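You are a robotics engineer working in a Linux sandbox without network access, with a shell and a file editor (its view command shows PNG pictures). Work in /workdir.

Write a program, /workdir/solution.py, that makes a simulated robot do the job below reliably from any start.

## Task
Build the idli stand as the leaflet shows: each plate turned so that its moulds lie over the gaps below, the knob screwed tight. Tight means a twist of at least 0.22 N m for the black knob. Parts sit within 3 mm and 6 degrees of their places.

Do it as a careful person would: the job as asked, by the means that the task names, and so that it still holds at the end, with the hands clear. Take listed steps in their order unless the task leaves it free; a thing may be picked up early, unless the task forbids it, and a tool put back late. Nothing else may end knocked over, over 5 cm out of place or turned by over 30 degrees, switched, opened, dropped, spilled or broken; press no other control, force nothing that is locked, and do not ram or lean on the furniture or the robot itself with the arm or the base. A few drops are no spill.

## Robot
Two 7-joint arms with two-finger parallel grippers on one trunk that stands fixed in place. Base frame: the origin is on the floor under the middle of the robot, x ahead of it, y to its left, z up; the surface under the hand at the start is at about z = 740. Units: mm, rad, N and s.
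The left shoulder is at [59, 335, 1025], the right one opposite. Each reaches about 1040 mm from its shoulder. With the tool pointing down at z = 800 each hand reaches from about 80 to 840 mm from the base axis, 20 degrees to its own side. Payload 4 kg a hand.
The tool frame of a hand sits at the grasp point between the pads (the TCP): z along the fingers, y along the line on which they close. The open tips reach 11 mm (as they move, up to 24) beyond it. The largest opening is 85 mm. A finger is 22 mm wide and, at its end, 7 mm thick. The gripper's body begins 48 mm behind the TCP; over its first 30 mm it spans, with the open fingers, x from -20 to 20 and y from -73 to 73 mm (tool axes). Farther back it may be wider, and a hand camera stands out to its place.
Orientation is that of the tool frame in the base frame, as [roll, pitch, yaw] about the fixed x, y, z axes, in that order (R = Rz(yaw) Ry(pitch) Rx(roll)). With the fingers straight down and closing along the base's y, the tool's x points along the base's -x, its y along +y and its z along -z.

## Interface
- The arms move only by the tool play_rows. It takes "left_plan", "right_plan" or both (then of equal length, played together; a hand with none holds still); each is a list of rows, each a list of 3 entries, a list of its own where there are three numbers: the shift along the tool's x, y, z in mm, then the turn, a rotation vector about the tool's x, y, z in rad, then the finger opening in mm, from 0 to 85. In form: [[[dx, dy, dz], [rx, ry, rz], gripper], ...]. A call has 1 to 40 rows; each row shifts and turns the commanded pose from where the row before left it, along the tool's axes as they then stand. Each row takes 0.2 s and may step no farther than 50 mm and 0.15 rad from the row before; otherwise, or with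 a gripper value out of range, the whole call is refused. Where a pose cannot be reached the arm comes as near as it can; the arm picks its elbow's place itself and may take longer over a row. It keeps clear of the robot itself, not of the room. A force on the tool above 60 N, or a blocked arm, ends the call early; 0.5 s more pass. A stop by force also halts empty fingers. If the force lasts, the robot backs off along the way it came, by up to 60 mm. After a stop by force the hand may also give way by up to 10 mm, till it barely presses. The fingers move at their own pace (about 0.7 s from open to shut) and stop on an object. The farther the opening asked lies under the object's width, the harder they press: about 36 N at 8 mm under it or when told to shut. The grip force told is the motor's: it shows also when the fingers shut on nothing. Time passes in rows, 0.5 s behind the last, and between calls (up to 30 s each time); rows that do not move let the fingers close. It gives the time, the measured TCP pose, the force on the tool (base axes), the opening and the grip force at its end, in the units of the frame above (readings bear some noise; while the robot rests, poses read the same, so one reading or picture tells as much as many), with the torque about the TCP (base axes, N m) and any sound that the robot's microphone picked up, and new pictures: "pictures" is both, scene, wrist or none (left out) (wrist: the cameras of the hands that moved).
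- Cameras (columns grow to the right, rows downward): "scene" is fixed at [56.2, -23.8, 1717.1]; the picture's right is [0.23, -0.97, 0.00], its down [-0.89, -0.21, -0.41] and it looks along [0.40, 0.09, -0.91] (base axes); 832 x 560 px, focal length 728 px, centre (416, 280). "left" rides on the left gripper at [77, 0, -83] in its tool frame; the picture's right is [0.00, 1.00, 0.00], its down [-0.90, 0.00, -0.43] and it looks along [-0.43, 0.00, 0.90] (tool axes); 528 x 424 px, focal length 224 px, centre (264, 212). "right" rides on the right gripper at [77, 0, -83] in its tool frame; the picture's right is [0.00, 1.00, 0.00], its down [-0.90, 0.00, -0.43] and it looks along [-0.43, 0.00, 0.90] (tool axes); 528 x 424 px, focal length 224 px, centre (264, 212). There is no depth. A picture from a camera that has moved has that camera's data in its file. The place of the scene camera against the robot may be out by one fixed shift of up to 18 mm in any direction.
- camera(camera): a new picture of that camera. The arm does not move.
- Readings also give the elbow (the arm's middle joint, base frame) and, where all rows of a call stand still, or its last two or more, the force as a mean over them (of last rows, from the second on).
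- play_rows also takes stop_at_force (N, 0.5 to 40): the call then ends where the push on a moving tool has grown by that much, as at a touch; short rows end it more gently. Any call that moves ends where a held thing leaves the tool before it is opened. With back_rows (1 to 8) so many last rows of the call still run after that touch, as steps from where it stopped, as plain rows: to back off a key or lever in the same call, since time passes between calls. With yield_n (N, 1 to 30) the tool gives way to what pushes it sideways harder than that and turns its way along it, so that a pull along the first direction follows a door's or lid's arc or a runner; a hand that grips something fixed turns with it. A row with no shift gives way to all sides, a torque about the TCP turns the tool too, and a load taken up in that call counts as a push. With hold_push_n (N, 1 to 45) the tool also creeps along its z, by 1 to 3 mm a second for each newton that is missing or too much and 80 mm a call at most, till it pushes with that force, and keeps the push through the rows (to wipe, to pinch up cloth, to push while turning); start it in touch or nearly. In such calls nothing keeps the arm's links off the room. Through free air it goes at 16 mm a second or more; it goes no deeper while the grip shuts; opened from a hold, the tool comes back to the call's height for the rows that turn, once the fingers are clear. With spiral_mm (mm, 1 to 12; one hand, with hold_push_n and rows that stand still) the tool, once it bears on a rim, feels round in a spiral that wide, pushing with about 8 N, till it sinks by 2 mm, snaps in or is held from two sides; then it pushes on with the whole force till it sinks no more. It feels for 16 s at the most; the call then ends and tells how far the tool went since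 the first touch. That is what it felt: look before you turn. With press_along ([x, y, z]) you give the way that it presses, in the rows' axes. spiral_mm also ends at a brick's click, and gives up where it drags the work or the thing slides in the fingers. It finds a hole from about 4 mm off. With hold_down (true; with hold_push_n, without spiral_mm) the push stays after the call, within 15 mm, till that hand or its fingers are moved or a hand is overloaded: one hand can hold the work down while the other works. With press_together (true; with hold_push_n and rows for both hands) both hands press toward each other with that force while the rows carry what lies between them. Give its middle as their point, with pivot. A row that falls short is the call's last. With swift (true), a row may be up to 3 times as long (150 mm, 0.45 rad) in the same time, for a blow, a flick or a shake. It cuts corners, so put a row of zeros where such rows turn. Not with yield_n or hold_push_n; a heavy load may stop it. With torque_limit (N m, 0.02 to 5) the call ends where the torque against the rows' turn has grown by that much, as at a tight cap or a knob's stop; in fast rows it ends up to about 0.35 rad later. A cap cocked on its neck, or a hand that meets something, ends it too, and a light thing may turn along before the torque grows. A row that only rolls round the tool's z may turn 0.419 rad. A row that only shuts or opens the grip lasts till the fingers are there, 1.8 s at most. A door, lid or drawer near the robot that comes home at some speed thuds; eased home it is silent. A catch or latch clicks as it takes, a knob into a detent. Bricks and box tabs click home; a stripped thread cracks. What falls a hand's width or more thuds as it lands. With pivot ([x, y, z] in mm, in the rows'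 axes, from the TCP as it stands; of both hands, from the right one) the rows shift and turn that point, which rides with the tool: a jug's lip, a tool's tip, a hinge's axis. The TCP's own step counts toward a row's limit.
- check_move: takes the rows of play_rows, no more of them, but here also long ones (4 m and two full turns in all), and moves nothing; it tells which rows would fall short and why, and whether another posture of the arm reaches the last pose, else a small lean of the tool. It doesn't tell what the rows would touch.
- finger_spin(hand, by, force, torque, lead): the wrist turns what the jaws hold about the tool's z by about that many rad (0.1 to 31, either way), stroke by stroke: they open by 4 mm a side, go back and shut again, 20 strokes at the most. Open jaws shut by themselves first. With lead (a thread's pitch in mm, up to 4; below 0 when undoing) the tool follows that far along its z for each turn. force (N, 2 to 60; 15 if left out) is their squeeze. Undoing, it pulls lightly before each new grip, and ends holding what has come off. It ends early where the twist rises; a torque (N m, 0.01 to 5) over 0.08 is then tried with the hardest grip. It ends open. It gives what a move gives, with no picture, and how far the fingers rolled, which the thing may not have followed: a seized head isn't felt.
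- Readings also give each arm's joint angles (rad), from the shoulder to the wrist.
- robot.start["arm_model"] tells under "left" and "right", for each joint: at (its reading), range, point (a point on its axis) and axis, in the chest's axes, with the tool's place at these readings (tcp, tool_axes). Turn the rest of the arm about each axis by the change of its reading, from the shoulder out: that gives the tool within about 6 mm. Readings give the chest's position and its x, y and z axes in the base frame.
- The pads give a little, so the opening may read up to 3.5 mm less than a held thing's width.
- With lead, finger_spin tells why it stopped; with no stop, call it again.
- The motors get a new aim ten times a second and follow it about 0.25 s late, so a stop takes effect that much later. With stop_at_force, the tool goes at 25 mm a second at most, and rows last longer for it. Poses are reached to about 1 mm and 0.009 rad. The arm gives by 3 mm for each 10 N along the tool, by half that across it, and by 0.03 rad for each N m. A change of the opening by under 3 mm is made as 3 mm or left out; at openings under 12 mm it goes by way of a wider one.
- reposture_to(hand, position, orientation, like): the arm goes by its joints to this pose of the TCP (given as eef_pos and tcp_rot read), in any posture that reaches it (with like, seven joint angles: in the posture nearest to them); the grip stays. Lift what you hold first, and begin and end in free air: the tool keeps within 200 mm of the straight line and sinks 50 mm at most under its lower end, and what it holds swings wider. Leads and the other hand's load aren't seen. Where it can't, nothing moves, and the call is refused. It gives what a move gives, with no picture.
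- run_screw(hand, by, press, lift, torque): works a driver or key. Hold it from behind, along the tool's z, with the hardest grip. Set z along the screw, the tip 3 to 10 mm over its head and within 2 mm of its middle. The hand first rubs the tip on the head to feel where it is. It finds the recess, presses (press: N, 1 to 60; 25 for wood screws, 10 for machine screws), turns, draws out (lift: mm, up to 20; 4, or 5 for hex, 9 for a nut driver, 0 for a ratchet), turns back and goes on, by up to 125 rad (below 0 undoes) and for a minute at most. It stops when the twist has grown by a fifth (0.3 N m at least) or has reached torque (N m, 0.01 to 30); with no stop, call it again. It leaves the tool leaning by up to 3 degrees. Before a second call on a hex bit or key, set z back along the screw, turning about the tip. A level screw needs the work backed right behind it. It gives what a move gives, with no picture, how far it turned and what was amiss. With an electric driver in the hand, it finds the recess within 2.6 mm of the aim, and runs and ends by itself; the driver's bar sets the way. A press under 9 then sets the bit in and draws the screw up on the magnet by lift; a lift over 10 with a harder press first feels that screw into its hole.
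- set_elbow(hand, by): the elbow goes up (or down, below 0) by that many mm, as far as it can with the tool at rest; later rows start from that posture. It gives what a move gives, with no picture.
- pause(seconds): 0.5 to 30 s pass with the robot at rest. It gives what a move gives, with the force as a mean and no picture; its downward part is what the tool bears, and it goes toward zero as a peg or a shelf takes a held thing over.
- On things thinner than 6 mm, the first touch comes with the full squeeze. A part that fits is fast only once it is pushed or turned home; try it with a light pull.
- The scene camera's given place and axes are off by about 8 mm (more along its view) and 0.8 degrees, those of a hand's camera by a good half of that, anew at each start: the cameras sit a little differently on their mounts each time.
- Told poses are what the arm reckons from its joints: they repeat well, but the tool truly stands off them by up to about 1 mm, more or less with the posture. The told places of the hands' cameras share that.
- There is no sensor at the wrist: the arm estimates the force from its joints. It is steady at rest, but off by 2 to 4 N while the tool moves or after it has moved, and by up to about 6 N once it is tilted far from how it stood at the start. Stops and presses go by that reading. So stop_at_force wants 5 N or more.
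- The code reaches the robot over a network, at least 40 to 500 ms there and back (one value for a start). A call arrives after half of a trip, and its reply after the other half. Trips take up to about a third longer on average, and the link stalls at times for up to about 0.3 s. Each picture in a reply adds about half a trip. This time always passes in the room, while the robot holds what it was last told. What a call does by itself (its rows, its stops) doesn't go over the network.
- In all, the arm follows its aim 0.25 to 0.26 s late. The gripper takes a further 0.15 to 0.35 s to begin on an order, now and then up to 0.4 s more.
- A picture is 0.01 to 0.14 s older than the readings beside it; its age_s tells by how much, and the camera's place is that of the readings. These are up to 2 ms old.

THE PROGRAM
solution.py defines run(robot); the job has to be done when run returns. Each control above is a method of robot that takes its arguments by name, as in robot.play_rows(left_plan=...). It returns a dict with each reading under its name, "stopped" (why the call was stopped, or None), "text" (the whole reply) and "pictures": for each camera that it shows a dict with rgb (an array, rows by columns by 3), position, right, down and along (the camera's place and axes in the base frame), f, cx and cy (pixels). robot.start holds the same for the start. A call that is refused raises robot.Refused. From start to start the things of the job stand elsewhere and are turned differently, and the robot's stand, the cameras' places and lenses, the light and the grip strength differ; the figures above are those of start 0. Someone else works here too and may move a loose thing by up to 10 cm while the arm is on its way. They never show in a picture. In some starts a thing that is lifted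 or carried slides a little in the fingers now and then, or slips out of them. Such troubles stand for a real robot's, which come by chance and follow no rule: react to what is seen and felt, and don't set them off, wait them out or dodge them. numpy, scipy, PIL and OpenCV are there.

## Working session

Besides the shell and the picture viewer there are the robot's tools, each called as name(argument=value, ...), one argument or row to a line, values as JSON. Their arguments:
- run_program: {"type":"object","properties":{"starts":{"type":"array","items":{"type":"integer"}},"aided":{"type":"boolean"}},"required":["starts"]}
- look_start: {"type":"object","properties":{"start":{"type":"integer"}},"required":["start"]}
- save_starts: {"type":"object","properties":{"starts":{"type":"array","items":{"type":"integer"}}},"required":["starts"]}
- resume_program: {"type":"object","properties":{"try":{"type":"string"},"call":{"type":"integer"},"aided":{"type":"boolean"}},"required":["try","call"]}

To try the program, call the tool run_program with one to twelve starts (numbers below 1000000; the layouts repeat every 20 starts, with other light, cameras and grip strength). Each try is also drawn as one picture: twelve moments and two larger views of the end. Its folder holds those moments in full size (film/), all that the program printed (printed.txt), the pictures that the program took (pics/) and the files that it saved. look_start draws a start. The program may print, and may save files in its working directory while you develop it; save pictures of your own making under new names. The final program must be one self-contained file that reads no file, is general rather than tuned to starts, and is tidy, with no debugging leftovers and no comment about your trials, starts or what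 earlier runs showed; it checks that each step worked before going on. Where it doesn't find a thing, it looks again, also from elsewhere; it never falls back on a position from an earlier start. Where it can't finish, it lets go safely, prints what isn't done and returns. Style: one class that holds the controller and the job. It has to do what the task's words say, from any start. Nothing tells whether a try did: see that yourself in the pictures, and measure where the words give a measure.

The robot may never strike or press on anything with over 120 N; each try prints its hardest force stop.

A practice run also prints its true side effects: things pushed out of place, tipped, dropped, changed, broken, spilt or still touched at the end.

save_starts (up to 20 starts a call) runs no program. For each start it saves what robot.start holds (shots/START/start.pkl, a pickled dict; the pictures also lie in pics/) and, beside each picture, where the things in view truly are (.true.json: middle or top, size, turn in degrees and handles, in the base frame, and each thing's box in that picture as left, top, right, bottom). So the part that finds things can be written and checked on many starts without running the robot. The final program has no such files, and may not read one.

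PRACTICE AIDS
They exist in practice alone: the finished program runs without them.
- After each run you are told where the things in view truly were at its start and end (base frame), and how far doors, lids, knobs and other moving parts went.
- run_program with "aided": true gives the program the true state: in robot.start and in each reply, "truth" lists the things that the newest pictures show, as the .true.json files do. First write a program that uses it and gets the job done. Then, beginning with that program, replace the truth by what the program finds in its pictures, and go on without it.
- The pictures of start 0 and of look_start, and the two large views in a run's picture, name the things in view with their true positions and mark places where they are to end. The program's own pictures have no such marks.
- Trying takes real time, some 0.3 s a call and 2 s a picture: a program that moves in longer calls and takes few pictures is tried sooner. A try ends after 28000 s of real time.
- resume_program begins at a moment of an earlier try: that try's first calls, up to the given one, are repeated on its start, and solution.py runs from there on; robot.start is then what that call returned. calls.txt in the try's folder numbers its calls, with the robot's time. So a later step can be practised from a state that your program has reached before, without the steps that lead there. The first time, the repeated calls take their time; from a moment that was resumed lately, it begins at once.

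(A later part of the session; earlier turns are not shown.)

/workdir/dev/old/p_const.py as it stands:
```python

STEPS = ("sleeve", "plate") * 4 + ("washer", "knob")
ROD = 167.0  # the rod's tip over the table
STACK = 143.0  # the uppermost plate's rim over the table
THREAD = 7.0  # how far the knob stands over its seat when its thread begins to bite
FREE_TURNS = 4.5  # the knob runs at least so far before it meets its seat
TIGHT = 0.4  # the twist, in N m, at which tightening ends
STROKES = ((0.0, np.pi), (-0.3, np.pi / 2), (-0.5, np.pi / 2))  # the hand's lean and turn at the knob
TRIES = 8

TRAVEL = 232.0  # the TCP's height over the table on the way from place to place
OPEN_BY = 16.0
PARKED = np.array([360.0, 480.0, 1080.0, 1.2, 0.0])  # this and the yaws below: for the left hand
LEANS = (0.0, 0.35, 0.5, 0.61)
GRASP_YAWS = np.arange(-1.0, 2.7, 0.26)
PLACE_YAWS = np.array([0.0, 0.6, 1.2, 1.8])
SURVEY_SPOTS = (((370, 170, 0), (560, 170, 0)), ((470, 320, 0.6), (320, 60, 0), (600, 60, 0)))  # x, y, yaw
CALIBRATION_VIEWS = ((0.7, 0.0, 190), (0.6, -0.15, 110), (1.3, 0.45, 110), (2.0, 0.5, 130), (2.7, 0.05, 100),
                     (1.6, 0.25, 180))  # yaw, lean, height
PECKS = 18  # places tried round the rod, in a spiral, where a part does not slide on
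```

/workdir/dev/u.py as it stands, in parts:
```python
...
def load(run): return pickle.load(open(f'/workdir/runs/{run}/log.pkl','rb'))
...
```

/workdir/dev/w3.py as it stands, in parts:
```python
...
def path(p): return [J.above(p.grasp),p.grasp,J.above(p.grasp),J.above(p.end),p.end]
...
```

```bash
cat /workdir/dev/p_job.py | sed -n 331,760p
```

```text
        A goal is a point for the part's underside, and the yaw that a plate must have there or None.
        """
        part, things = PARTS[kind], self.obstacles(listed, finished)
        grips = toppled_grips(kind, listed) if toppled(listed) else [(listed, lean, lean) for lean in LEANS]

        def room_at(pose):
            return min(clearance(raised(pose, up), part.width + OPEN_BY, things) for up in (0, 35, 80, 140, 200))

        for place, lean, end_lean in grips:
            end_rooms = {}
            for yaw in np.unique(fitting_yaw(kind, place, SIDE[hand] * GRASP_YAWS).round(6)):
                grasp = grasp_pose(kind, place, yaw, lean, self.table)
                room = room_at(grasp) if -0.95 < grasp[4] < 0.78 else 0
                for index, (point, turned) in enumerate(goals if room > (12 if finished else 3) else []):
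                    yaws = SIDE[hand] * PLACE_YAWS
                    if turned is not None:
                        yaws = np.unique((yaws + wrap(yaw + turned - place[3] - yaws, part.period)).round(3))
                    for end_yaw in yaws:
                        end = pose_for(point, holding_point(kind, lean), end_yaw, end_lean)
                        if (index, end_yaw) not in end_rooms:
                            end_rooms[index, end_yaw] = room_at(end)
                        if end_rooms[index, end_yaw] > 5:
                            yield SimpleNamespace(hand=hand, kind=kind, listed=listed, place=place, point=point,
                                                  lean=lean, grasp=grasp, end=end, room=room)

    def plan(self, kind, places, goals, finished=False):
        """The easiest way to take one of the parts to one of the goals; None if there is none."""
        best, least = None, np.inf
        for hand in HANDS:
            options = [option for place in places for option in self.options(hand, kind, place, goals, finished)]
            paths = [[self.above(option.grasp), option.grasp, self.above(option.grasp), self.above(option.end),
                      option.end] for option in options]
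            for option, strain in zip(options, self.strains(hand, paths) if options else []):
                from_stand = np.linalg.norm((option.place - self.top)[:2]) - PARTS[kind].radius
                cost = (2 * strain ** 2 + 0.5 * abs(option.lean) + 0.05 * abs(option.end[3] - option.grasp[3])
                        + 2.5 / option.room + 0.1 * (hand != self.working) + min(from_stand, 130) / 40
                        + 3 * (option.lean != option.end[4]))
                if strain < 1 and cost < least:
                    best, least = option, cost
        return best

    def hemmed_in(self, kind, place):
        """Whether a small part would be hard to take beside the finished stack of plates."""
        over_rod = np.r_[self.top[:2], self.table + ROD], None
        return (kind != "plate" and np.linalg.norm((place - self.top)[:2]) < 170
                and self.plan(kind, [place], [over_rod], finished=True) is None)

    def seat_for(self, kind):
        """The goal on the rod for the next part."""
        level = self.table + self.seat - PARTS[kind].under + (THREAD if kind == "knob" else 0)
        turned = self.top[3] + PLATE_TURN if kind == self.top_kind() else None
        return np.r_[self.top[:2], level], turned

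    def free_spots(self, kind):
        """A few places on the bare table, clear of the stand, that both arms reach well."""
        spots, room = MAP[::10, ::10].reshape(-1, 2), self.room[::10, ::10].ravel()
        for other, places in self.loose.items():
            for place in places:
                room = np.minimum(room, np.linalg.norm(spots - place[:2], axis=1) - PARTS[other].radius)
        room = (room - PARTS[kind].radius) * (np.linalg.norm(spots - self.top[:2], axis=1) > 180)
        costs = np.linalg.norm(spots - [430, 0], axis=1) + 12 * np.maximum(40 - room, 0)
        costs[room < 10] = np.inf
        goals = []
        while len(goals) < 3 and np.isfinite(costs.min()):
            spot = spots[costs.argmin()]
            goals.append((np.r_[spot, self.table], None))
            costs[np.linalg.norm(spots - spot, axis=1) < 60] = np.inf
        return goals

    # ---------------------------------------------------------------------------------- handling

    def pick(self, plan):
        """Take the part, looking at it on the way down.  False if it is not there, moves or is missed."""
        hand, kind, part = plan.hand, plan.kind, PARTS[plan.kind]
        self.use(hand)
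        self.opening[hand] = part.width + OPEN_BY
        place, views = plan.place, []
        slack = LOOSE if kind == "plate" else RESTING
        for height in (110, part.height - part.tips + 10, 0):
            pose = grasp_pose(kind, place, fitting_yaw(kind, place, plan.grasp[3]), plan.lean, self.table)
            if not views:
                arrived = self.travel(hand, raised(pose, height))
            elif height:
                arrived = self.move(hand, raised(pose, height), step=25)
            else:
                in_hand = (place[:3] - pose[:3]) @ tool_axes(*pose[3:])
                arrived = (self.move(hand, raised(pose, 4), step=5, stop_at_force=7)
                           and self.bring(hand, in_hand, place[:3], step=2, stop_at_force=7))
            views.append(self.look(hand))
            seen = locate(views[-1], kind, place, 10, slack, sure=0.3)
            if not arrived or seen is None or (len(views) > 1 and np.linalg.norm((seen - place)[:2]) > 4):
                return False
            place = refine(views, kind, seen, LEVEL if len(views) > 1 and slack is RESTING else slack)
        self.grip(hand, 0)
        seen = locate(self.look(hand), kind, place, 4, slack, sure=0.25)
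        if seen is None or not self.holds(hand, kind):
            self.grip(hand, part.width + OPEN_BY)
            return False
        self.loose[kind] = [other for other in self.loose[kind] if other is not plan.listed]
        self.held = SimpleNamespace(hand=hand, kind=kind, lean=plan.lean, origin=seen, origin_yaw=pose[3])
        self.note_hold(seen)
        return True

    def note_hold(self, place):
        """Keep where the held part is against the tool."""
        tcp, axes = self.measured(self.held.hand)
        self.held.point = axes.T @ (place[:3] - tcp)
        self.held.axes = axes.T @ placed(np.eye(3), np.r_[0, 0, 0, place[3:]]).T

    def held_place(self):
        tcp, axes = self.measured(self.held.hand)
        return place_from(tcp + axes @ self.held.point, axes @ self.held.axes)

    def lift(self):
        """Lift the held part above the rod, drawing a plate out from under the others first."""
        away = (self.held.origin - self.top)[:2]
        out = 170 - np.linalg.norm(away)
        if self.held.kind == "plate" and out > 0:
            self.shift_by(self.held.hand, np.r_[away / np.linalg.norm(away), 0.6] * min(out, 50), step=10)
        return self.rise(self.held.hand) and self.holds(self.held.hand, self.held.kind)

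    def check_hold(self, view, allowed):
        """Measure the part's place in the fingers anew.  False if it is gone, askew or has slid more than allowed."""
        kind, place = self.held.kind, self.held_place()
        slid = drop_of(view, kind, place)
        if slid is None or not self.holds(self.held.hand, kind):
            return False
        place[2] -= slid if slid > 3 or kind == "plate" else 0
        if kind == "plate":
            place = locate(view, kind, place, 4, LOOSE, sure=0.25)
            if place is None:
                return False
        self.note_hold(place)
        return slid <= allowed and not askew(place)

    def lower(self, level, step):
        """Lower the held part's underside to a level.  False if it meets something on the way."""
        drop = self.held_place()[2] - level
        return drop <= 0 or self.shift_by(self.held.hand, [0, 0, -drop], step=step, stop_at_force=6)

    def let_go(self):
        self.grip(self.held.hand, PARTS[self.held.kind].width + OPEN_BY)
        hand, self.held = self.held.hand, None
        self.rise(hand)

    def put_down(self, point, yaw):
        """Set the held part upright on the table.  False if it is lost or does not get down there."""
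        held, down = self.held, False
        if self.holds(held.hand, held.kind):
            self.travel(held.hand, pose_for(point + [0, 0, 40], held.point, yaw, held.lean))
        if self.holds(held.hand, held.kind):
            down = self.lower(self.table + 9, 5) and not self.lower(self.table - 9, 1)
            self.loose[held.kind].append(np.r_[point[:2], self.table, self.held_place()[3], 0, 0])
        if held.kind == "knob":
            self.knob_fell = not down
        self.let_go()
        return down

    def put_back(self):
        self.put_down(np.r_[self.held.origin[:2], self.table], self.held.origin_yaw)

    def stand_up(self, plan):
        """Take a part that lies on its side, by feel as it shows only its end to the hand, and set it down."""
        hand, pose = plan.hand, plan.grasp
        self.use(hand)
        self.opening[hand] = PARTS[plan.kind].width + OPEN_BY
        if (self.travel(hand, raised(pose, 40)) and self.move(hand, raised(pose, 4), step=5, stop_at_force=7)
                and self.bring(hand, np.zeros(3), pose[:3], step=2, stop_at_force=7)):
            self.grip(hand, 0)
            self.held = SimpleNamespace(hand=hand, kind=plan.kind, lean=plan.end[4], origin=plan.place,
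                                        origin_yaw=pose[3])
            self.note_hold(plan.place)
            self.put_down(plan.point, plan.end[3])

    def move_aside(self, kind, places):
        """Try to set one of the parts upright at a free place.  False if no hand can get at it."""
        plan = self.plan(kind, places, self.free_spots(kind))
        if plan is None:
            return False
        if toppled(plan.listed):
            self.stand_up(plan)
        elif self.pick(plan):
            self.lift()
            if self.put_down(plan.point, plan.end[3]):
                return True
        self.survey()
        return True

    def tidy(self, before_plate):
        """Stand up the parts that have fallen, and move away those that a plate would hem in."""
        for _ in range(TRIES):
            untidy = ((kind, place) for kind, places in self.loose.items() for place in places
                      if askew(place) or (before_plate and self.hemmed_in(kind, place)))
            if not any(self.move_aside(kind, [place]) for kind, place in untidy):
                return

    # ---------------------------------------------------------------------------------- building

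    def line_up(self, plan):
        """Carry the held part to just above the rod, a plate turned as it must lie.  False if that fails."""
        hand, kind, held = plan.hand, plan.kind, self.held
        tip, yaw = self.table + ROD - PARTS[kind].under, plan.end[3]
        if not (self.lift() and self.check_hold(self.look(hand), 3 if kind == "plate" else 10)
                and self.travel(hand, pose_for(np.r_[self.top[:2], tip + 28], held.point, yaw, plan.lean))):
            return False
        view = self.look(hand)
        if not self.check_hold(view, 10) or not (kind == "plate" or self.see_stand(view)):
            return False
        turned = self.seat_for(kind)[1]
        if turned is not None:
            yaw += wrap(turned - self.held_place()[3], np.pi / 2)
        return self.move(hand, pose_for(np.r_[self.top[:2], tip + 12], held.point, yaw, plan.lean))

    def thread(self):
        """Lead the held part down the rod till it is felt to rest on its seat.  False if it does not get there."""
        hand, kind = self.held.hand, self.held.kind
        tip, seat = self.table + ROD - PARTS[kind].under, self.seat_for(kind)[0]
        for peck in range(PECKS):
            over = np.r_[seat[:2], tip + 4] + 0.8 * np.sqrt(peck) * heading(2.4 * peck)
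            self.bring(hand, self.held.point, over, step=5)
            if self.lower(max(tip - 20, seat[2] + 5), 2):
                for _ in range(3):
                    if not self.holds(hand, kind) or self.lower(seat[2] + 5, 5):
                        break
                if not self.holds(hand, kind) or self.lower(seat[2] - 12, 1):
                    return False
            level = self.held_place()[2]
            if not self.holds(hand, kind) or level < seat[2] - 7:
                return False
            if level < min((seat[2] + tip) / 2, seat[2] + 12):
                return True
            self.shift_by(hand, [0, 0, max(tip - level, 0) + 4], step=8)
            if not self.check_hold(self.look(hand), 10):
                return False
        return False

    def fell_onto_rod(self, plan):
        """Whether a part that has left the hand over the rod is felt on its seat."""
        hand, hold, seat = plan.hand, holding_point(plan.kind, plan.lean), self.seat_for(plan.kind)[0]
        if np.linalg.norm((self.point_of(hand, hold) - seat)[:2]) > 30:
            return False
        pose, there = pose_for(seat + [0, 0, 2], hold, plan.end[3], plan.lean), False
        if self.travel(hand, self.above(pose)) and self.move(hand, pose, step=6, stop_at_force=10):
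            self.grip(hand, 0)
            there = self.holds(hand, plan.kind)
            self.grip(hand, PARTS[plan.kind].width + OPEN_BY)
        self.rise(hand)
        return there

    def settle_plate(self, plan):
        """See that the plate just put on has its moulds over the gaps below, and turn it if it has not."""
        turned = None if self.to_do.count("plate") == STEPS.count("plate") - 1 else self.top[3] + PLATE_TURN
        self.top = np.r_[self.top[:2], plan.point[2], plan.place[3] + plan.end[3] - plan.grasp[3], 0, 0]
        for _ in range(TRIES):
            if not self.see_stand(self.look(plan.hand)):
                self.survey()
            off = 0 if turned is None else wrap(turned - self.top[3], np.pi / 2)
            if abs(off) < 0.05:
                return
            if self.pick(SimpleNamespace(**{**vars(plan), "place": self.top, "grasp": plan.end})):
                yaw = self.aim[plan.hand][3] + off
                self.move(plan.hand, pose_for(self.held_place()[:3], self.held.point, yaw, plan.lean))
                self.let_go()
            self.rise(plan.hand)
        raise RuntimeError("a plate does not lie with its moulds over the gaps below")

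    def put_on(self, plan):
        """Take a part and put it on the stand.  False if it did not get there."""
        kind, part = plan.kind, PARTS[plan.kind]
        if kind == "plate":
            self.use(plan.hand)
            self.travel(plan.hand, self.above(plan.end))
            if not self.see_stand(self.look(plan.hand)):
                return False
        if not self.pick(plan):
            return False
        if self.line_up(plan) and self.thread():
            self.let_go()
        else:
            self.put_back()
            if not self.fell_onto_rod(plan):
                return False
        self.to_do.pop(0)
        if kind != "knob":
            self.seat += part.height - part.under
        if kind == "plate":
            self.settle_plate(plan)
        return True

    def add(self, kind):
        """Put the next part on the stand, looking over the table again whenever that fails."""
        for _ in range(TRIES):
            if not self.loose[kind]:
                self.survey()
            self.tidy(before_plate=kind == "plate")
            plan = self.plan(kind, [place for place in self.loose[kind] if not askew(place)], [self.seat_for(kind)])
            if plan is not None:
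                if self.put_on(plan):
                    return
                self.survey()
            elif self.working:
                self.park(self.working)
            elif not self.move_aside(kind, self.loose[kind]):
                raise RuntimeError("no hand can get at the " + kind)
        raise RuntimeError("the %s did not go onto the rod" % kind)

    # ---------------------------------------------------------------------------------- screwing

    def plan_strokes(self):
        """The hand, its lean, its first yaw and the stroke with which the knob is best turned."""
        point, options = self.seat_for("knob")[0], []
        for hand in HANDS:
            for lean, stroke in STROKES:
                hold, yaws = holding_point("knob", lean), SIDE[hand] * np.arange(0.4, 4.0, 0.2) + stroke / 2
                paths = [[pose_for(point + [0, 0, up], hold, yaw - share * stroke, lean)
                          for up, share in ((45, 0), (0, 0), (0, 0.33), (0, 0.67), (0, 1))] for yaw in yaws]
                rooms = np.array([min(clearance(pose, 50, self.clutter) for pose in path) for path in paths])
                costs = (self.strains(hand, paths) + 5 / (rooms + 1) + abs(lean) + 0.03 * np.abs(yaws - stroke / 2)
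                         + 0.1 * (hand != self.working))
                options += [SimpleNamespace(cost=cost, hand=hand, lean=lean, yaw=yaw, stroke=stroke, hold=hold,
                                            aside=np.zeros(2)) for cost, yaw in zip(costs, yaws)]
        return min(options, key=lambda option: option.cost)

    def open_round_knob(self, plan, height):
        """Bring the open hand to the start of a stroke, for a knob so high over its seat."""
        point = np.r_[self.top[:2] + plan.aside, self.table + self.seat + height]
        self.move(plan.hand, pose_for(point, plan.hold, plan.yaw, plan.lean))
        before = self.top[:2]
        self.see_stand(self.look(plan.hand))
        # A hand that turns beside the rod's axis walks the stand along, by twice its error each half turn.
        plan.aside = np.clip(plan.aside - (self.top[:2] - before) / 2, -3, 3)
        self.bring(plan.hand, plan.hold, np.r_[self.top[:2] + plan.aside, point[2]])

    def take_knob(self, plan, height, push):
        """Grip the knob and push down on it by so much of the arm's give, so that the stand does not turn along."""
        hand = plan.hand
        self.open_round_knob(plan, height)
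        self.grip(hand, 0)
        if not self.holds(hand, "knob"):
            raise RuntimeError("the knob is not on the rod")
        before = np.array(self.state[hand + "_ft_force"])
        self.shift_by(hand, [0, 0, -push], step=4)
        for _ in range(2):
            sideways = (self.state[hand + "_ft_force"] - before) * [1, 1, 0]
            if np.linalg.norm(sideways) > 3:
                self.shift_by(hand, 0.3 * sideways)

    def turn_knob(self, plan, by):
        """Turn the hand clockwise about the knob.  Gives the twist that it then reads."""
        aim = self.aim[plan.hand]
        axis, turns = aim[:3] + self.aim_axes[plan.hand] @ plan.hold, np.linspace(0, by, int(by / 0.12) + 2)[1:]
        self.move(plan.hand, *[pose_for(axis, plan.hold, aim[3] - turn, aim[4]) for turn in turns])
        return self.state[plan.hand + "_ft_torque"][2]

    def release_knob(self, hand):
        self.shift_by(hand, self.measured(hand)[0] - self.aim[hand][:3], step=4)
        self.grip(hand, PARTS["knob"].width + OPEN_BY)

    def view_knob(self, plan):
        """Hover over the knob and look at it and the stand.  Gives its height over its seat, or None."""
        for _ in range(3):
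            before = self.top
            self.use(plan.hand)
            self.opening[plan.hand] = PARTS["knob"].width + OPEN_BY
            self.travel(plan.hand, pose_for(self.seat_for("knob")[0] + [0, 0, 45], plan.hold, plan.yaw, plan.lean))
            view = self.look(plan.hand)
            if not self.see_stand(view):
                self.survey()
            elif np.linalg.norm((self.top - before)[:2]) < 10:
                drop = drop_of(view, "knob", np.r_[self.top[:2], self.table + self.seat, 0, 0, 0])
                return None if drop is None else -drop
        raise RuntimeError("the stand is not seen")

    def tighten_knob(self, plan):
        """Turn the knob on in small steps till it is firm, or the grip has long done its most.  Gives the twist."""
        steps, most, strained = round(plan.stroke / KNOB_STEP), 0.0, 0.0
        self.open_round_knob(plan, 0)
        zero = np.mean([self.turn_knob(plan, KNOB_STEP) for _ in range(steps)])
        for _ in np.arange(0, 10 * np.pi, plan.stroke):
            self.take_knob(plan, 0, 19)
            twists = []
            while len(twists) < steps and most < FIRM:
                twists.append(self.turn_knob(plan, KNOB_STEP) - zero)
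                most = max(most, sum(twists[-READINGS:]) / READINGS)
            self.release_knob(plan.hand)
            strained += plan.stroke * (np.mean(twists) > TIGHT / 2)
            if most >= FIRM or strained > 3.9 * np.pi:
                break
        return most

    def screw_knob(self):
        """Run the knob down to its seat in whole strokes, and tighten it."""
        plan = self.plan_strokes()
        self.view_knob(plan)
        for turns in np.arange(0, THREAD, plan.stroke / (2 * np.pi)):
            self.take_knob(plan, THREAD - turns, 3)
            self.turn_knob(plan, plan.stroke)
            self.release_knob(plan.hand)
        twist = self.tighten_knob(plan)
        height = self.view_knob(plan)
        if twist < TIGHT:
            raise RuntimeError("the knob takes a twist of only %.2f N m" % twist)
        if height is not None and height > 4:
            raise RuntimeError("the knob is tight but not down on the washer")
        return twist

    # --------------------------------------------------------------------------------------- job

    def build(self):
        """Do the job.  Gives the twist with which the knob was tightened."""
        for hand in HANDS:
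            self.park(hand)
        for hand in HANDS:
            self.mount[hand] = rough_mount(self.overview(hand, SURVEY_SPOTS[0]), self.table)
        self.survey()
        self.table = np.mean([self.calibrate(hand) for hand in HANDS[::-1]])
        self.survey()
        while self.to_do:
            self.add(self.to_do[0])
        return self.screw_knob()

    def run(self):
        try:
            print("The idli stand is built and its knob is tight, at about %.2f N m." % self.build())
        except (RuntimeError, self.robot.Refused) as trouble:
            print("Not finished: %s.  Still to do: %s." % (trouble, ", ".join(self.to_do + ["tighten the knob"])))
            if self.held:
                self.put_back()
            elif self.working and not self.opening[self.working]:
                self.release_knob(self.working)
```

```bash
cd /workdir/runs; cat 035_start206/pics/759_left.json; echo; cat > /workdir/dev/last.py <<'E'
import sys,glob,json,os,re
import numpy as np,cv2
pre=sys.argv[1]
ims=[]
for d in sorted(glob.glob('/workdir/runs/%s*'%pre)):
    ps=sorted(glob.glob(d+'/pics/*.png'),key=lambda p:int(os.path.basename(p).split('_')[0]))
    ps=[p for p in ps if 'scene' not in p]
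    im=cv2.imread(ps[-1]); cv2.putText(im,os.path.basename(d),(5,20),0,0.7,(0,255,255),2)
    ims.append(cv2.resize(im,None,fx=0.75,fy=0.75,interpolation=cv2.INTER_AREA))
while len(ims)%4: ims.append(np.zeros_like(ims[0]))
cv2.imwrite('/workdir/dev/o.png',np.vstack([np.hstack(ims[i:i+4]) for i in range(0,len(ims),4)]))
E
python /workdir/dev/last.py 035; grep -n "SURVEY_SPOTS\|NEAR_VIEWS =\|TRAVEL =" -A2 /workdir/dev/p_const.py
```

```text
{"position": [606.2, 83.0, 1064.7], "right": [-0.4076, -0.9132, 0.002], "down": [-0.8236, 0.3686, 0.4309], "along": [-0.3942, 0.174, -0.9024], "f": 223.8, "cx": 264.0, "cy": 212.0, "age_s": 0.039}
15:TRAVEL = 232.0  # the TCP's height over the table on the way from place to place
16-OPEN_BY = 16.0
17-PARKED = np.array([360.0, 480.0, 1080.0, 1.2, 0.0])  # this and the yaws below: for the left hand
--
22:SURVEY_SPOTS = (((370, 170, 0), (560, 170, 0)), ((470, 320, 0.6), (320, 60, 0), (600, 60, 0)))  # x, y, yaw
23-CALIBRATION_VIEWS = ((0.7, 0.0, 190), (0.6, -0.15, 110), (1.3, 0.45, 110), (2.0, 0.5, 130), (2.7, 0.05, 100),
24-                     (1.6, 0.25, 180))  # yaw, lean, height
25:NEAR_VIEWS = ((0.2, 0.0, 110), (1.7, 0.0, 110))
26-PECKS = 18  # places tried round the rod, in a spiral, where a part does not slide on
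```

View /workdir/dev/o.png

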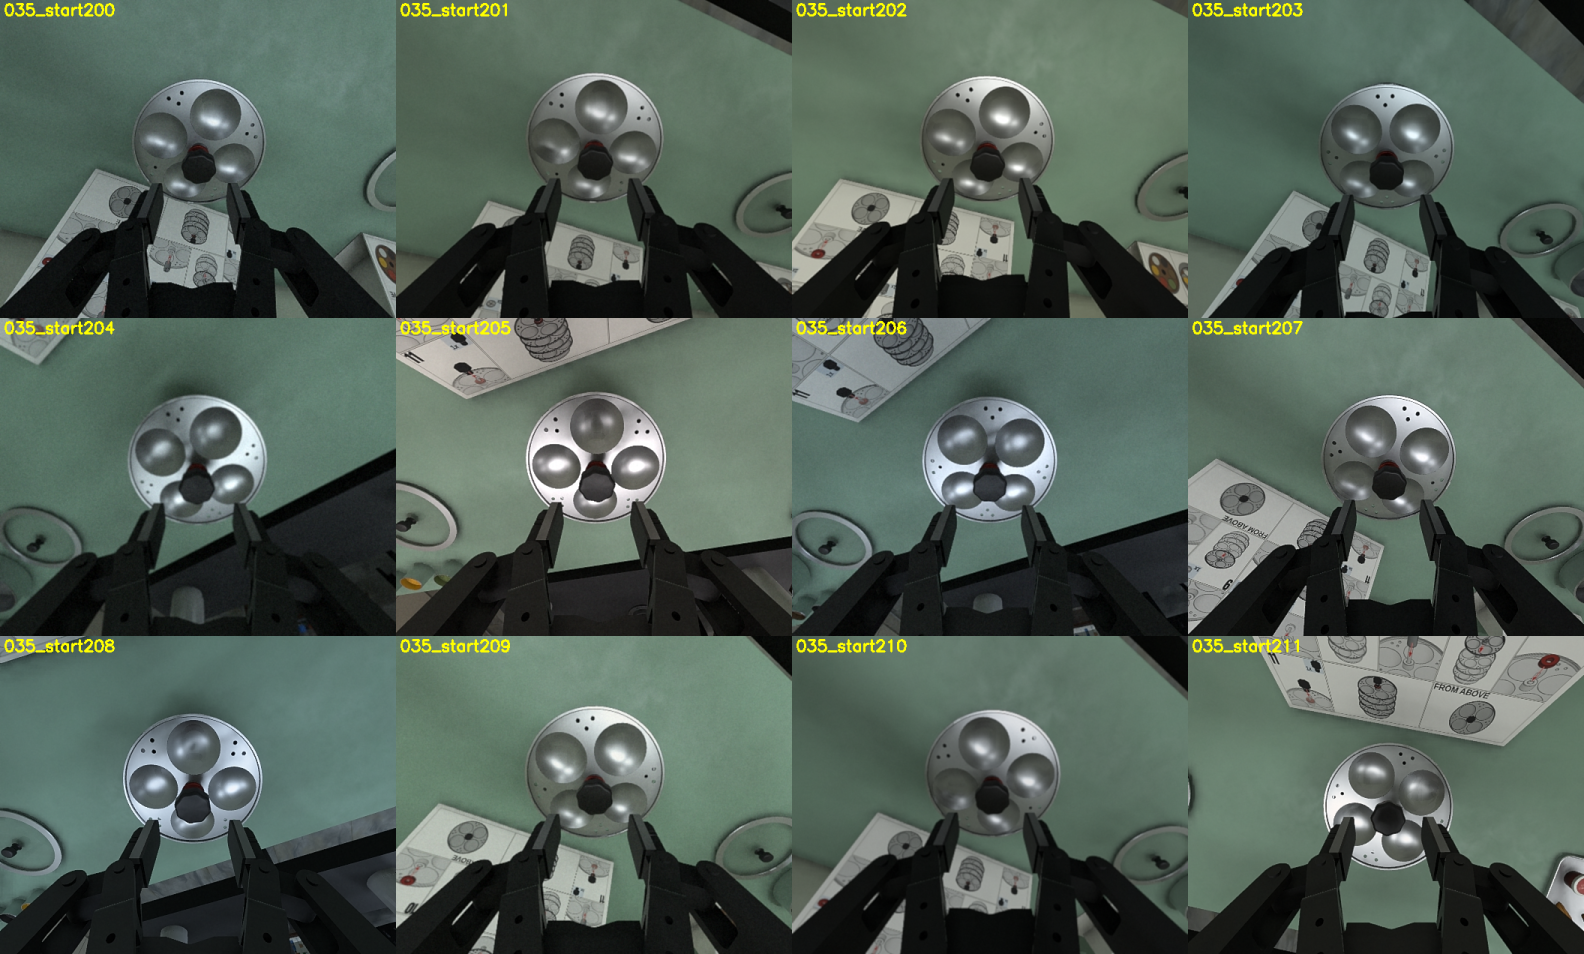

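```bash
cat > /workdir/dev/sv.py <<'E'
import sys,glob,json,os
import numpy as np,cv2
pre=sys.argv[1]
rows=[]
for d in sorted(glob.glob('/workdir/runs/%s*'%pre)):
    ps=sorted(glob.glob(d+'/pics/*.png'),key=lambda p:int(os.path.basename(p).split('_')[0]))
    ps=[p for p in ps if 'scene' not in p and int(os.path.basename(p).split('_')[0])>0]
    flag=[]
    for p in ps:
        j=json.load(open(p[:-4]+'.json'))
        flag.append(abs(j['position'][2]-1133)<4 and abs(j['along'][2]+0.902)<0.01 and (abs(j['right'][0])<0.02 or abs(abs(j['right'][0])-np.sin(0.6))<0.02))
    groups=[]
    for i,f in enumerate(flag):
        if f and (i==0 or not flag[i-1]): groups.append([i,0])
        if f: groups[-1][1]+=1
    print(os.path.basename(d),len(ps),[(os.path.basename(ps[i])[:-4],n) for i,n in groups])
    for i,n in groups[2:]:
        ims=[]
        for p in ps[i-5:i]+[ps[i]]:
            im=cv2.imread(p); cv2.putText(im,os.path.basename(d)[4:]+' '+os.path.basename(p)[:-4],(5,24),0,0.9,(0,255,255),2)
            ims.append(cv2.resize(im,None,fx=0.55,fy=0.55,interpolation=cv2.INTER_AREA))
        rows.append(np.hstack(ims))
for k in range(0,len(rows),6):
    cv2.imwrite('/workdir/dev/sv%d.png'%(k//6),np.vstack(rows[k:k+6]))
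print(len(rows))
E
python /workdir/dev/sv.py 035
```

```text
035_start200 125 [('008_left', 8), ('096_left', 4), ('121_right', 4), ('156_left', 4)]
035_start201 116 [('009_left', 8), ('095_left', 4)]
035_start202 135 [('009_left', 8), ('099_left', 4), ('257_left', 10), ('458_left', 4)]
035_start203 112 [('009_left', 8), ('096_left', 4)]
035_start204 120 [('009_left', 8), ('098_left', 4), ('307_right', 4)]
035_start205 122 [('009_left', 8), ('100_left', 4), ('338_right', 4)]
035_start206 117 [('009_left', 8), ('098_left', 4), ('257_left', 4)]
035_start207 113 [('009_left', 8), ('099_left', 4)]
035_start208 125 [('009_left', 8), ('095_left', 4), ('120_right', 4)]
035_start209 139 [('009_left', 8), ('096_left', 4), ('169_right', 4), ('273_left', 10)]
035_start210 116 [('009_left', 8), ('099_left', 4)]
035_start211 120 [('009_left', 8), ('096_left', 4)]
10
```

View /workdir/dev/sv0.png

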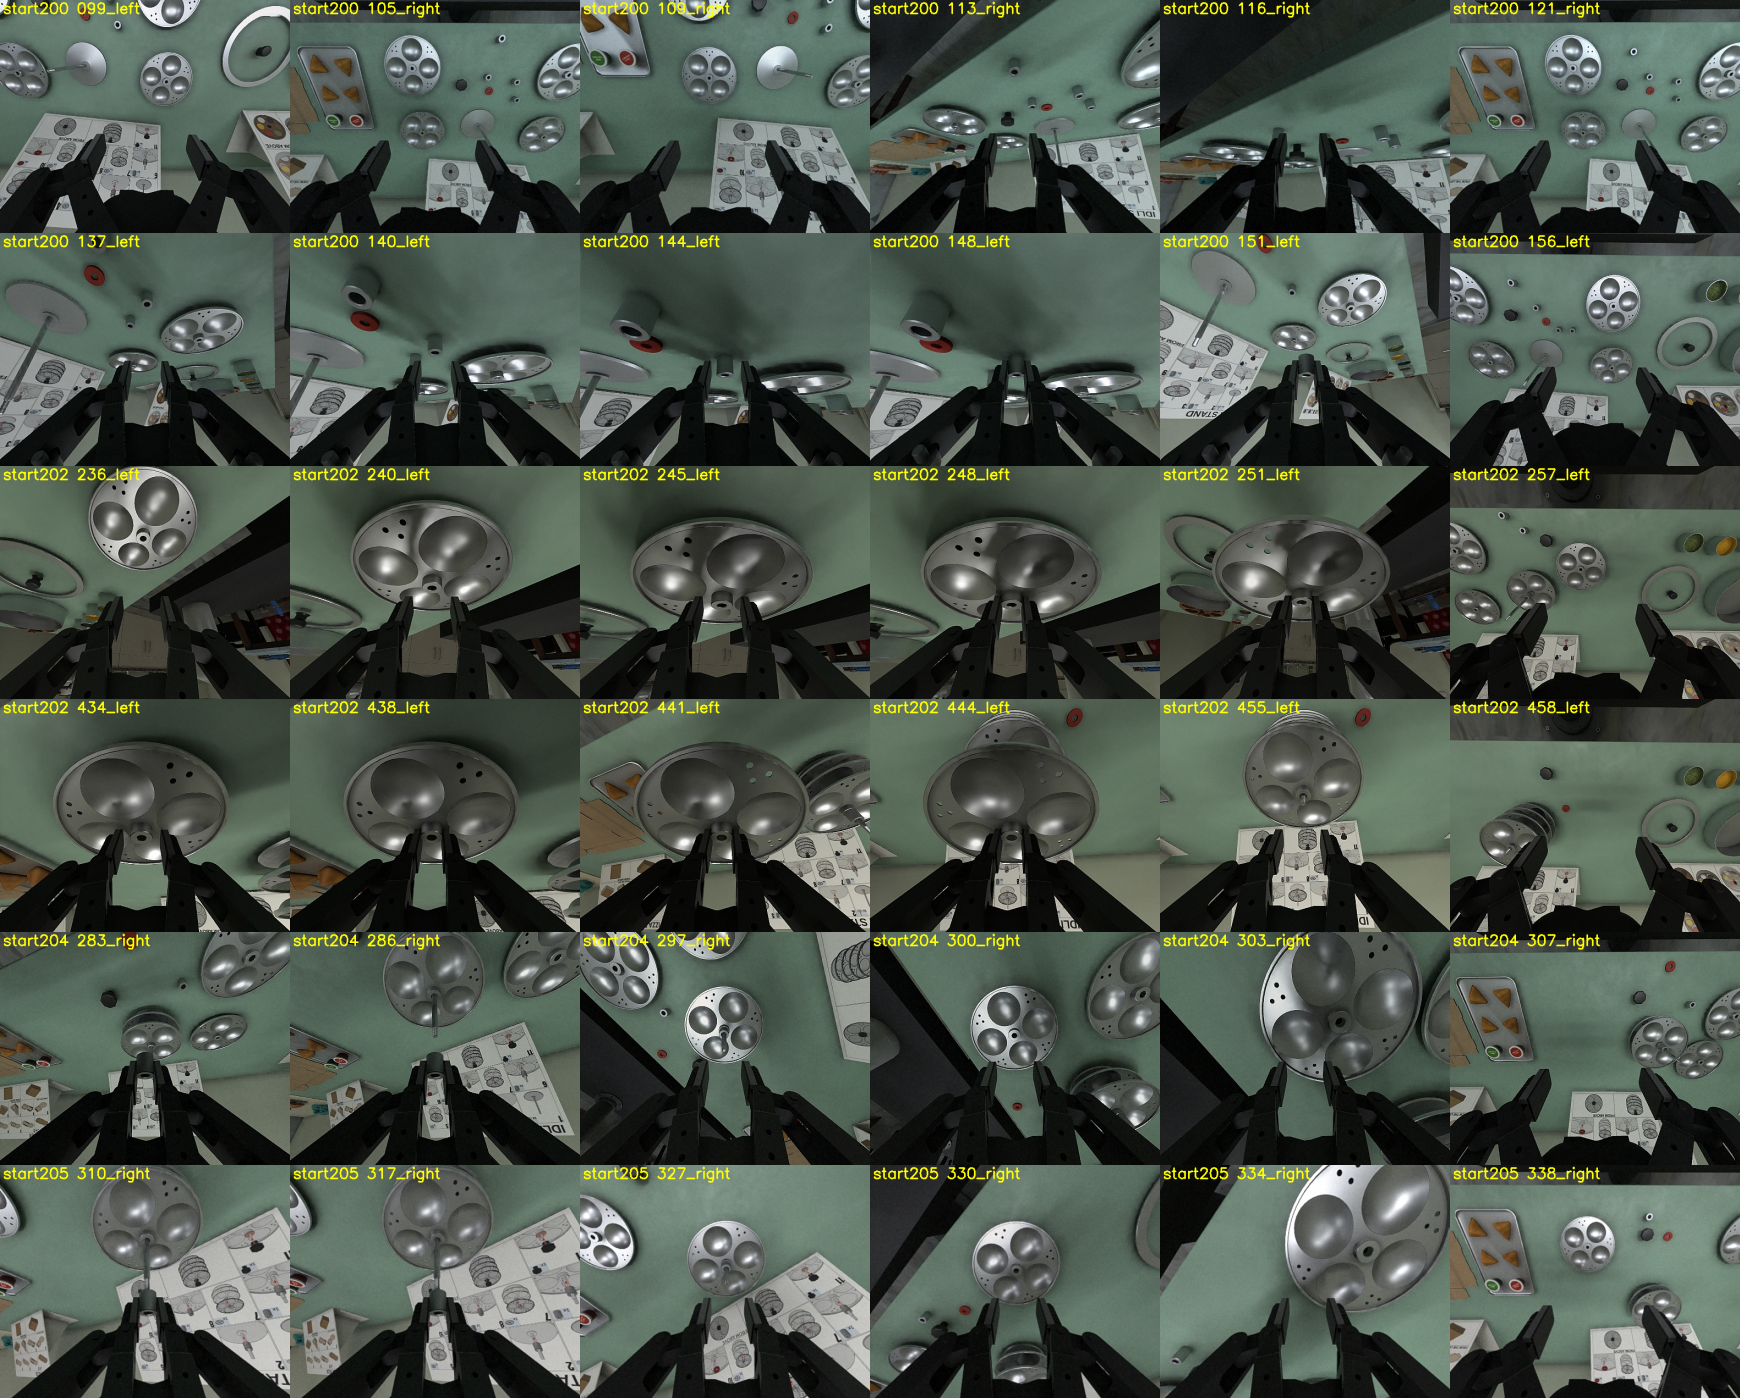

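View /workdir/dev/sv1.png

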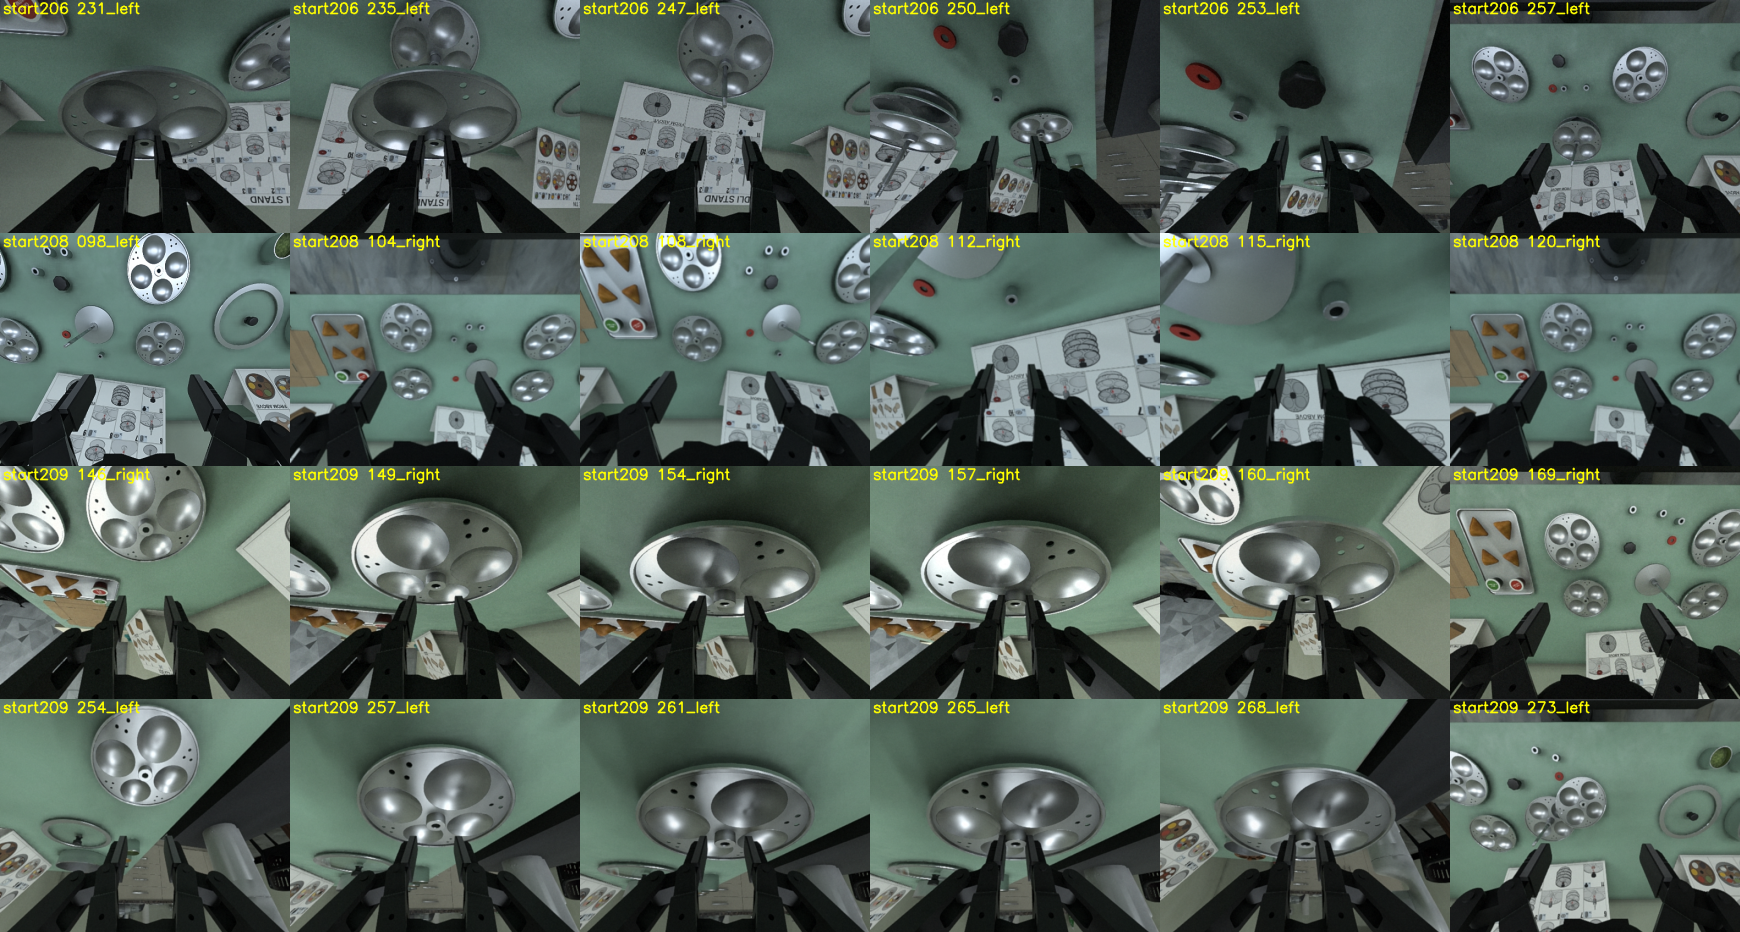

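```bash
cd /workdir; tail -25 solution.py; sed -n 1,75p solution.py; tail -8 runs/035_start206/calls.txt; sed -n '151,157p' runs/035_start200/calls.txt; sed -n '251,258p' runs/035_start202/calls.txt; sed -n '160,170p;268,274p' runs/035_start209/calls.txt
```

```text
            self.park(hand)
        for hand in HANDS:
            self.mount[hand] = rough_mount(self.overview(hand, SURVEY_SPOTS[0]), self.table)
        self.survey()
        self.table = np.mean([self.calibrate(hand) for hand in HANDS[::-1]])
        self.survey()
        while self.to_do:
            self.add(self.to_do[0])
        return self.screw_knob()

    def run(self):
        try:
            print("The idli stand is built and its knob is tight, at about %.2f N m." % self.build())
        except (RuntimeError, self.robot.Refused) as trouble:
            print("Not finished: %s.  Still to do: %s." % (trouble, ", ".join(self.to_do + ["tighten the knob"])))
            if self.held:
                self.put_back()
            elif self.working and not self.opening[self.working]:
                self.release_knob(self.working)
        if self.working:
            self.park(self.working)


def run(robot):
    IdliStand(robot).run()
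"""Build the idli stand: four times a spacer sleeve and a plate, then the washer and the knob.

Lengths are in mm, angles in rad.  A hand pose is [x, y, z, yaw, lean]: the TCP, the turn about the
vertical, and how far the hand leans over to its camera's side.  Parts that go far down the rod are
held with a leaning hand, so that the rod passes beside the palm and nothing has to be let fall.
"""
from contextlib import suppress
from types import SimpleNamespace

import cv2
import numpy as np
from scipy import ndimage
from scipy.optimize import least_squares
from scipy.spatial.transform import Rotation

HANDS = ("left", "right")
SIDE = {"left": 1.0, "right": -1.0}

STEPS = ("sleeve", "plate") * 4 + ("washer", "knob")
ROD = 167.0  # the rod's tip over the table
STACK = 143.0  # the uppermost plate's rim over the table
PLATE_TURN = np.radians(46)  # from plate to plate; tightening the knob drags each back by a degree or two
THREAD = 6.0  # the turns, and the mm, that the knob runs from where its thread bites to its seat
TIGHT = 0.22  # the least twist of the knob, in N m
FIRM = 0.45  # the twist that is aimed at
READINGS = 6  # twist readings are noisy: so many are averaged
KNOB_STEP = np.pi / 28  # the knob's turn from one twist reading to the next
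STROKES = ((0.0, np.pi), (-0.3, np.pi / 2), (-0.5, np.pi / 2))  # the hand's lean and turn at the knob
TRIES = 8
SURVEYS = 25

TRAVEL = 232.0  # the TCP's height over the table on the way from place to place
OPEN_BY = 16.0
PARKED = np.array([360.0, 480.0, 1080.0, 1.2, 0.0])  # this and the yaws below: for the left hand
LEANS = (0.0, 0.35, 0.5, 0.61)
RIGHTING_LEANS = (0.7, -0.87)  # a quarter turn from either is a lean that keeps the hand off the table
GRASP_YAWS = np.arange(-1.0, 2.7, 0.26)
PLACE_YAWS = np.array([0.0, 0.6, 1.2, 1.8])
SURVEY_SPOTS = (((370, 170, 0), (560, 170, 0)), ((470, 320, 0.6), (320, 60, 0), (600, 60, 0)))  # x, y, yaw
CALIBRATION_VIEWS = ((0.7, 0.0, 190), (0.6, -0.15, 110), (1.3, 0.45, 110), (2.0, 0.5, 130), (2.7, 0.05, 100),
                     (1.6, 0.25, 180))  # yaw, lean, height
NEAR_VIEWS = ((0.2, 0.0, 110), (1.7, 0.0, 110))
PECKS = 18  # places tried round the rod, in a spiral, where a part does not slide on

# ---------------------------------------------------------------------------------- hand and arm

PAD_HALF = 11.0
EASY_POSTURE = np.array([-0.14, 0.52, -0.75, 1.39, 0.35, 1.37, 2.53])


def wrap(angle, period=2 * np.pi):
    return (angle + period / 2) % period - period / 2


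def heading(angle):
    return np.stack([np.cos(angle), np.sin(angle), np.zeros_like(angle)], -1)


def tool_axes(yaw, lean):
    """The tool's axes, as columns, for one or many poses."""
    yaw, lean = np.broadcast_arrays(np.asarray(yaw, float), np.asarray(lean, float))
    ahead, up = heading(yaw), np.array([0.0, 0.0, 1.0])
    cos, sin = np.cos(lean)[..., None], np.sin(lean)[..., None]
    return np.stack([-ahead * cos - up * sin, heading(yaw + np.pi / 2), ahead * sin - up * cos], -1)


def tip_reach(opening):
    """How far the fingertips stand beyond the TCP; they swing on links 57 mm long."""
    return np.sqrt(57.0 ** 2 - (opening / 2 - 5.5) ** 2) - 32.5


def pose_for(point, in_hand, yaw, lean):
    """The pose that puts the tool's point in_hand on a point of the room."""
    return np.r_[point - tool_axes(yaw, lean) @ in_hand, yaw, lean]

698 1074.8 s play_rows
699 1076.2 s play_rows
700 1077.5 s play_rows
701 1082.4 s play_rows
702 1083.6 s pause
703 1083.9 s camera
704 1087.6 s play_rows
705 1090.4 s reposture_to
151 238.9 s camera
152 240.8 s play_rows
153 241.8 s play_rows
154 242.6 s play_rows
155 243.4 s play_rows
156 244.5 s pause
157 244.6 s camera
251 445.9 s camera
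252 459.6 s play_rows
253 461.0 s pause
254 461.3 s camera
255 464.8 s play_rows
256 466.2 s pause
257 466.5 s camera
258 468.4 s play_rows
160 237.2 s camera
161 238.6 s play_rows
162 239.7 s pause
163 239.7 s camera
164 241.2 s play_rows
165 242.2 s play_rows
166 242.9 s play_rows
167 244.0 s pause
168 244.0 s camera
169 245.3 s play_rows
170 246.4 s pause
268 380.4 s play_rows
269 381.5 s pause
270 381.5 s camera
271 415.5 s play_rows
272 416.6 s pause
273 416.6 s camera
274 418.1 s play_rows
```

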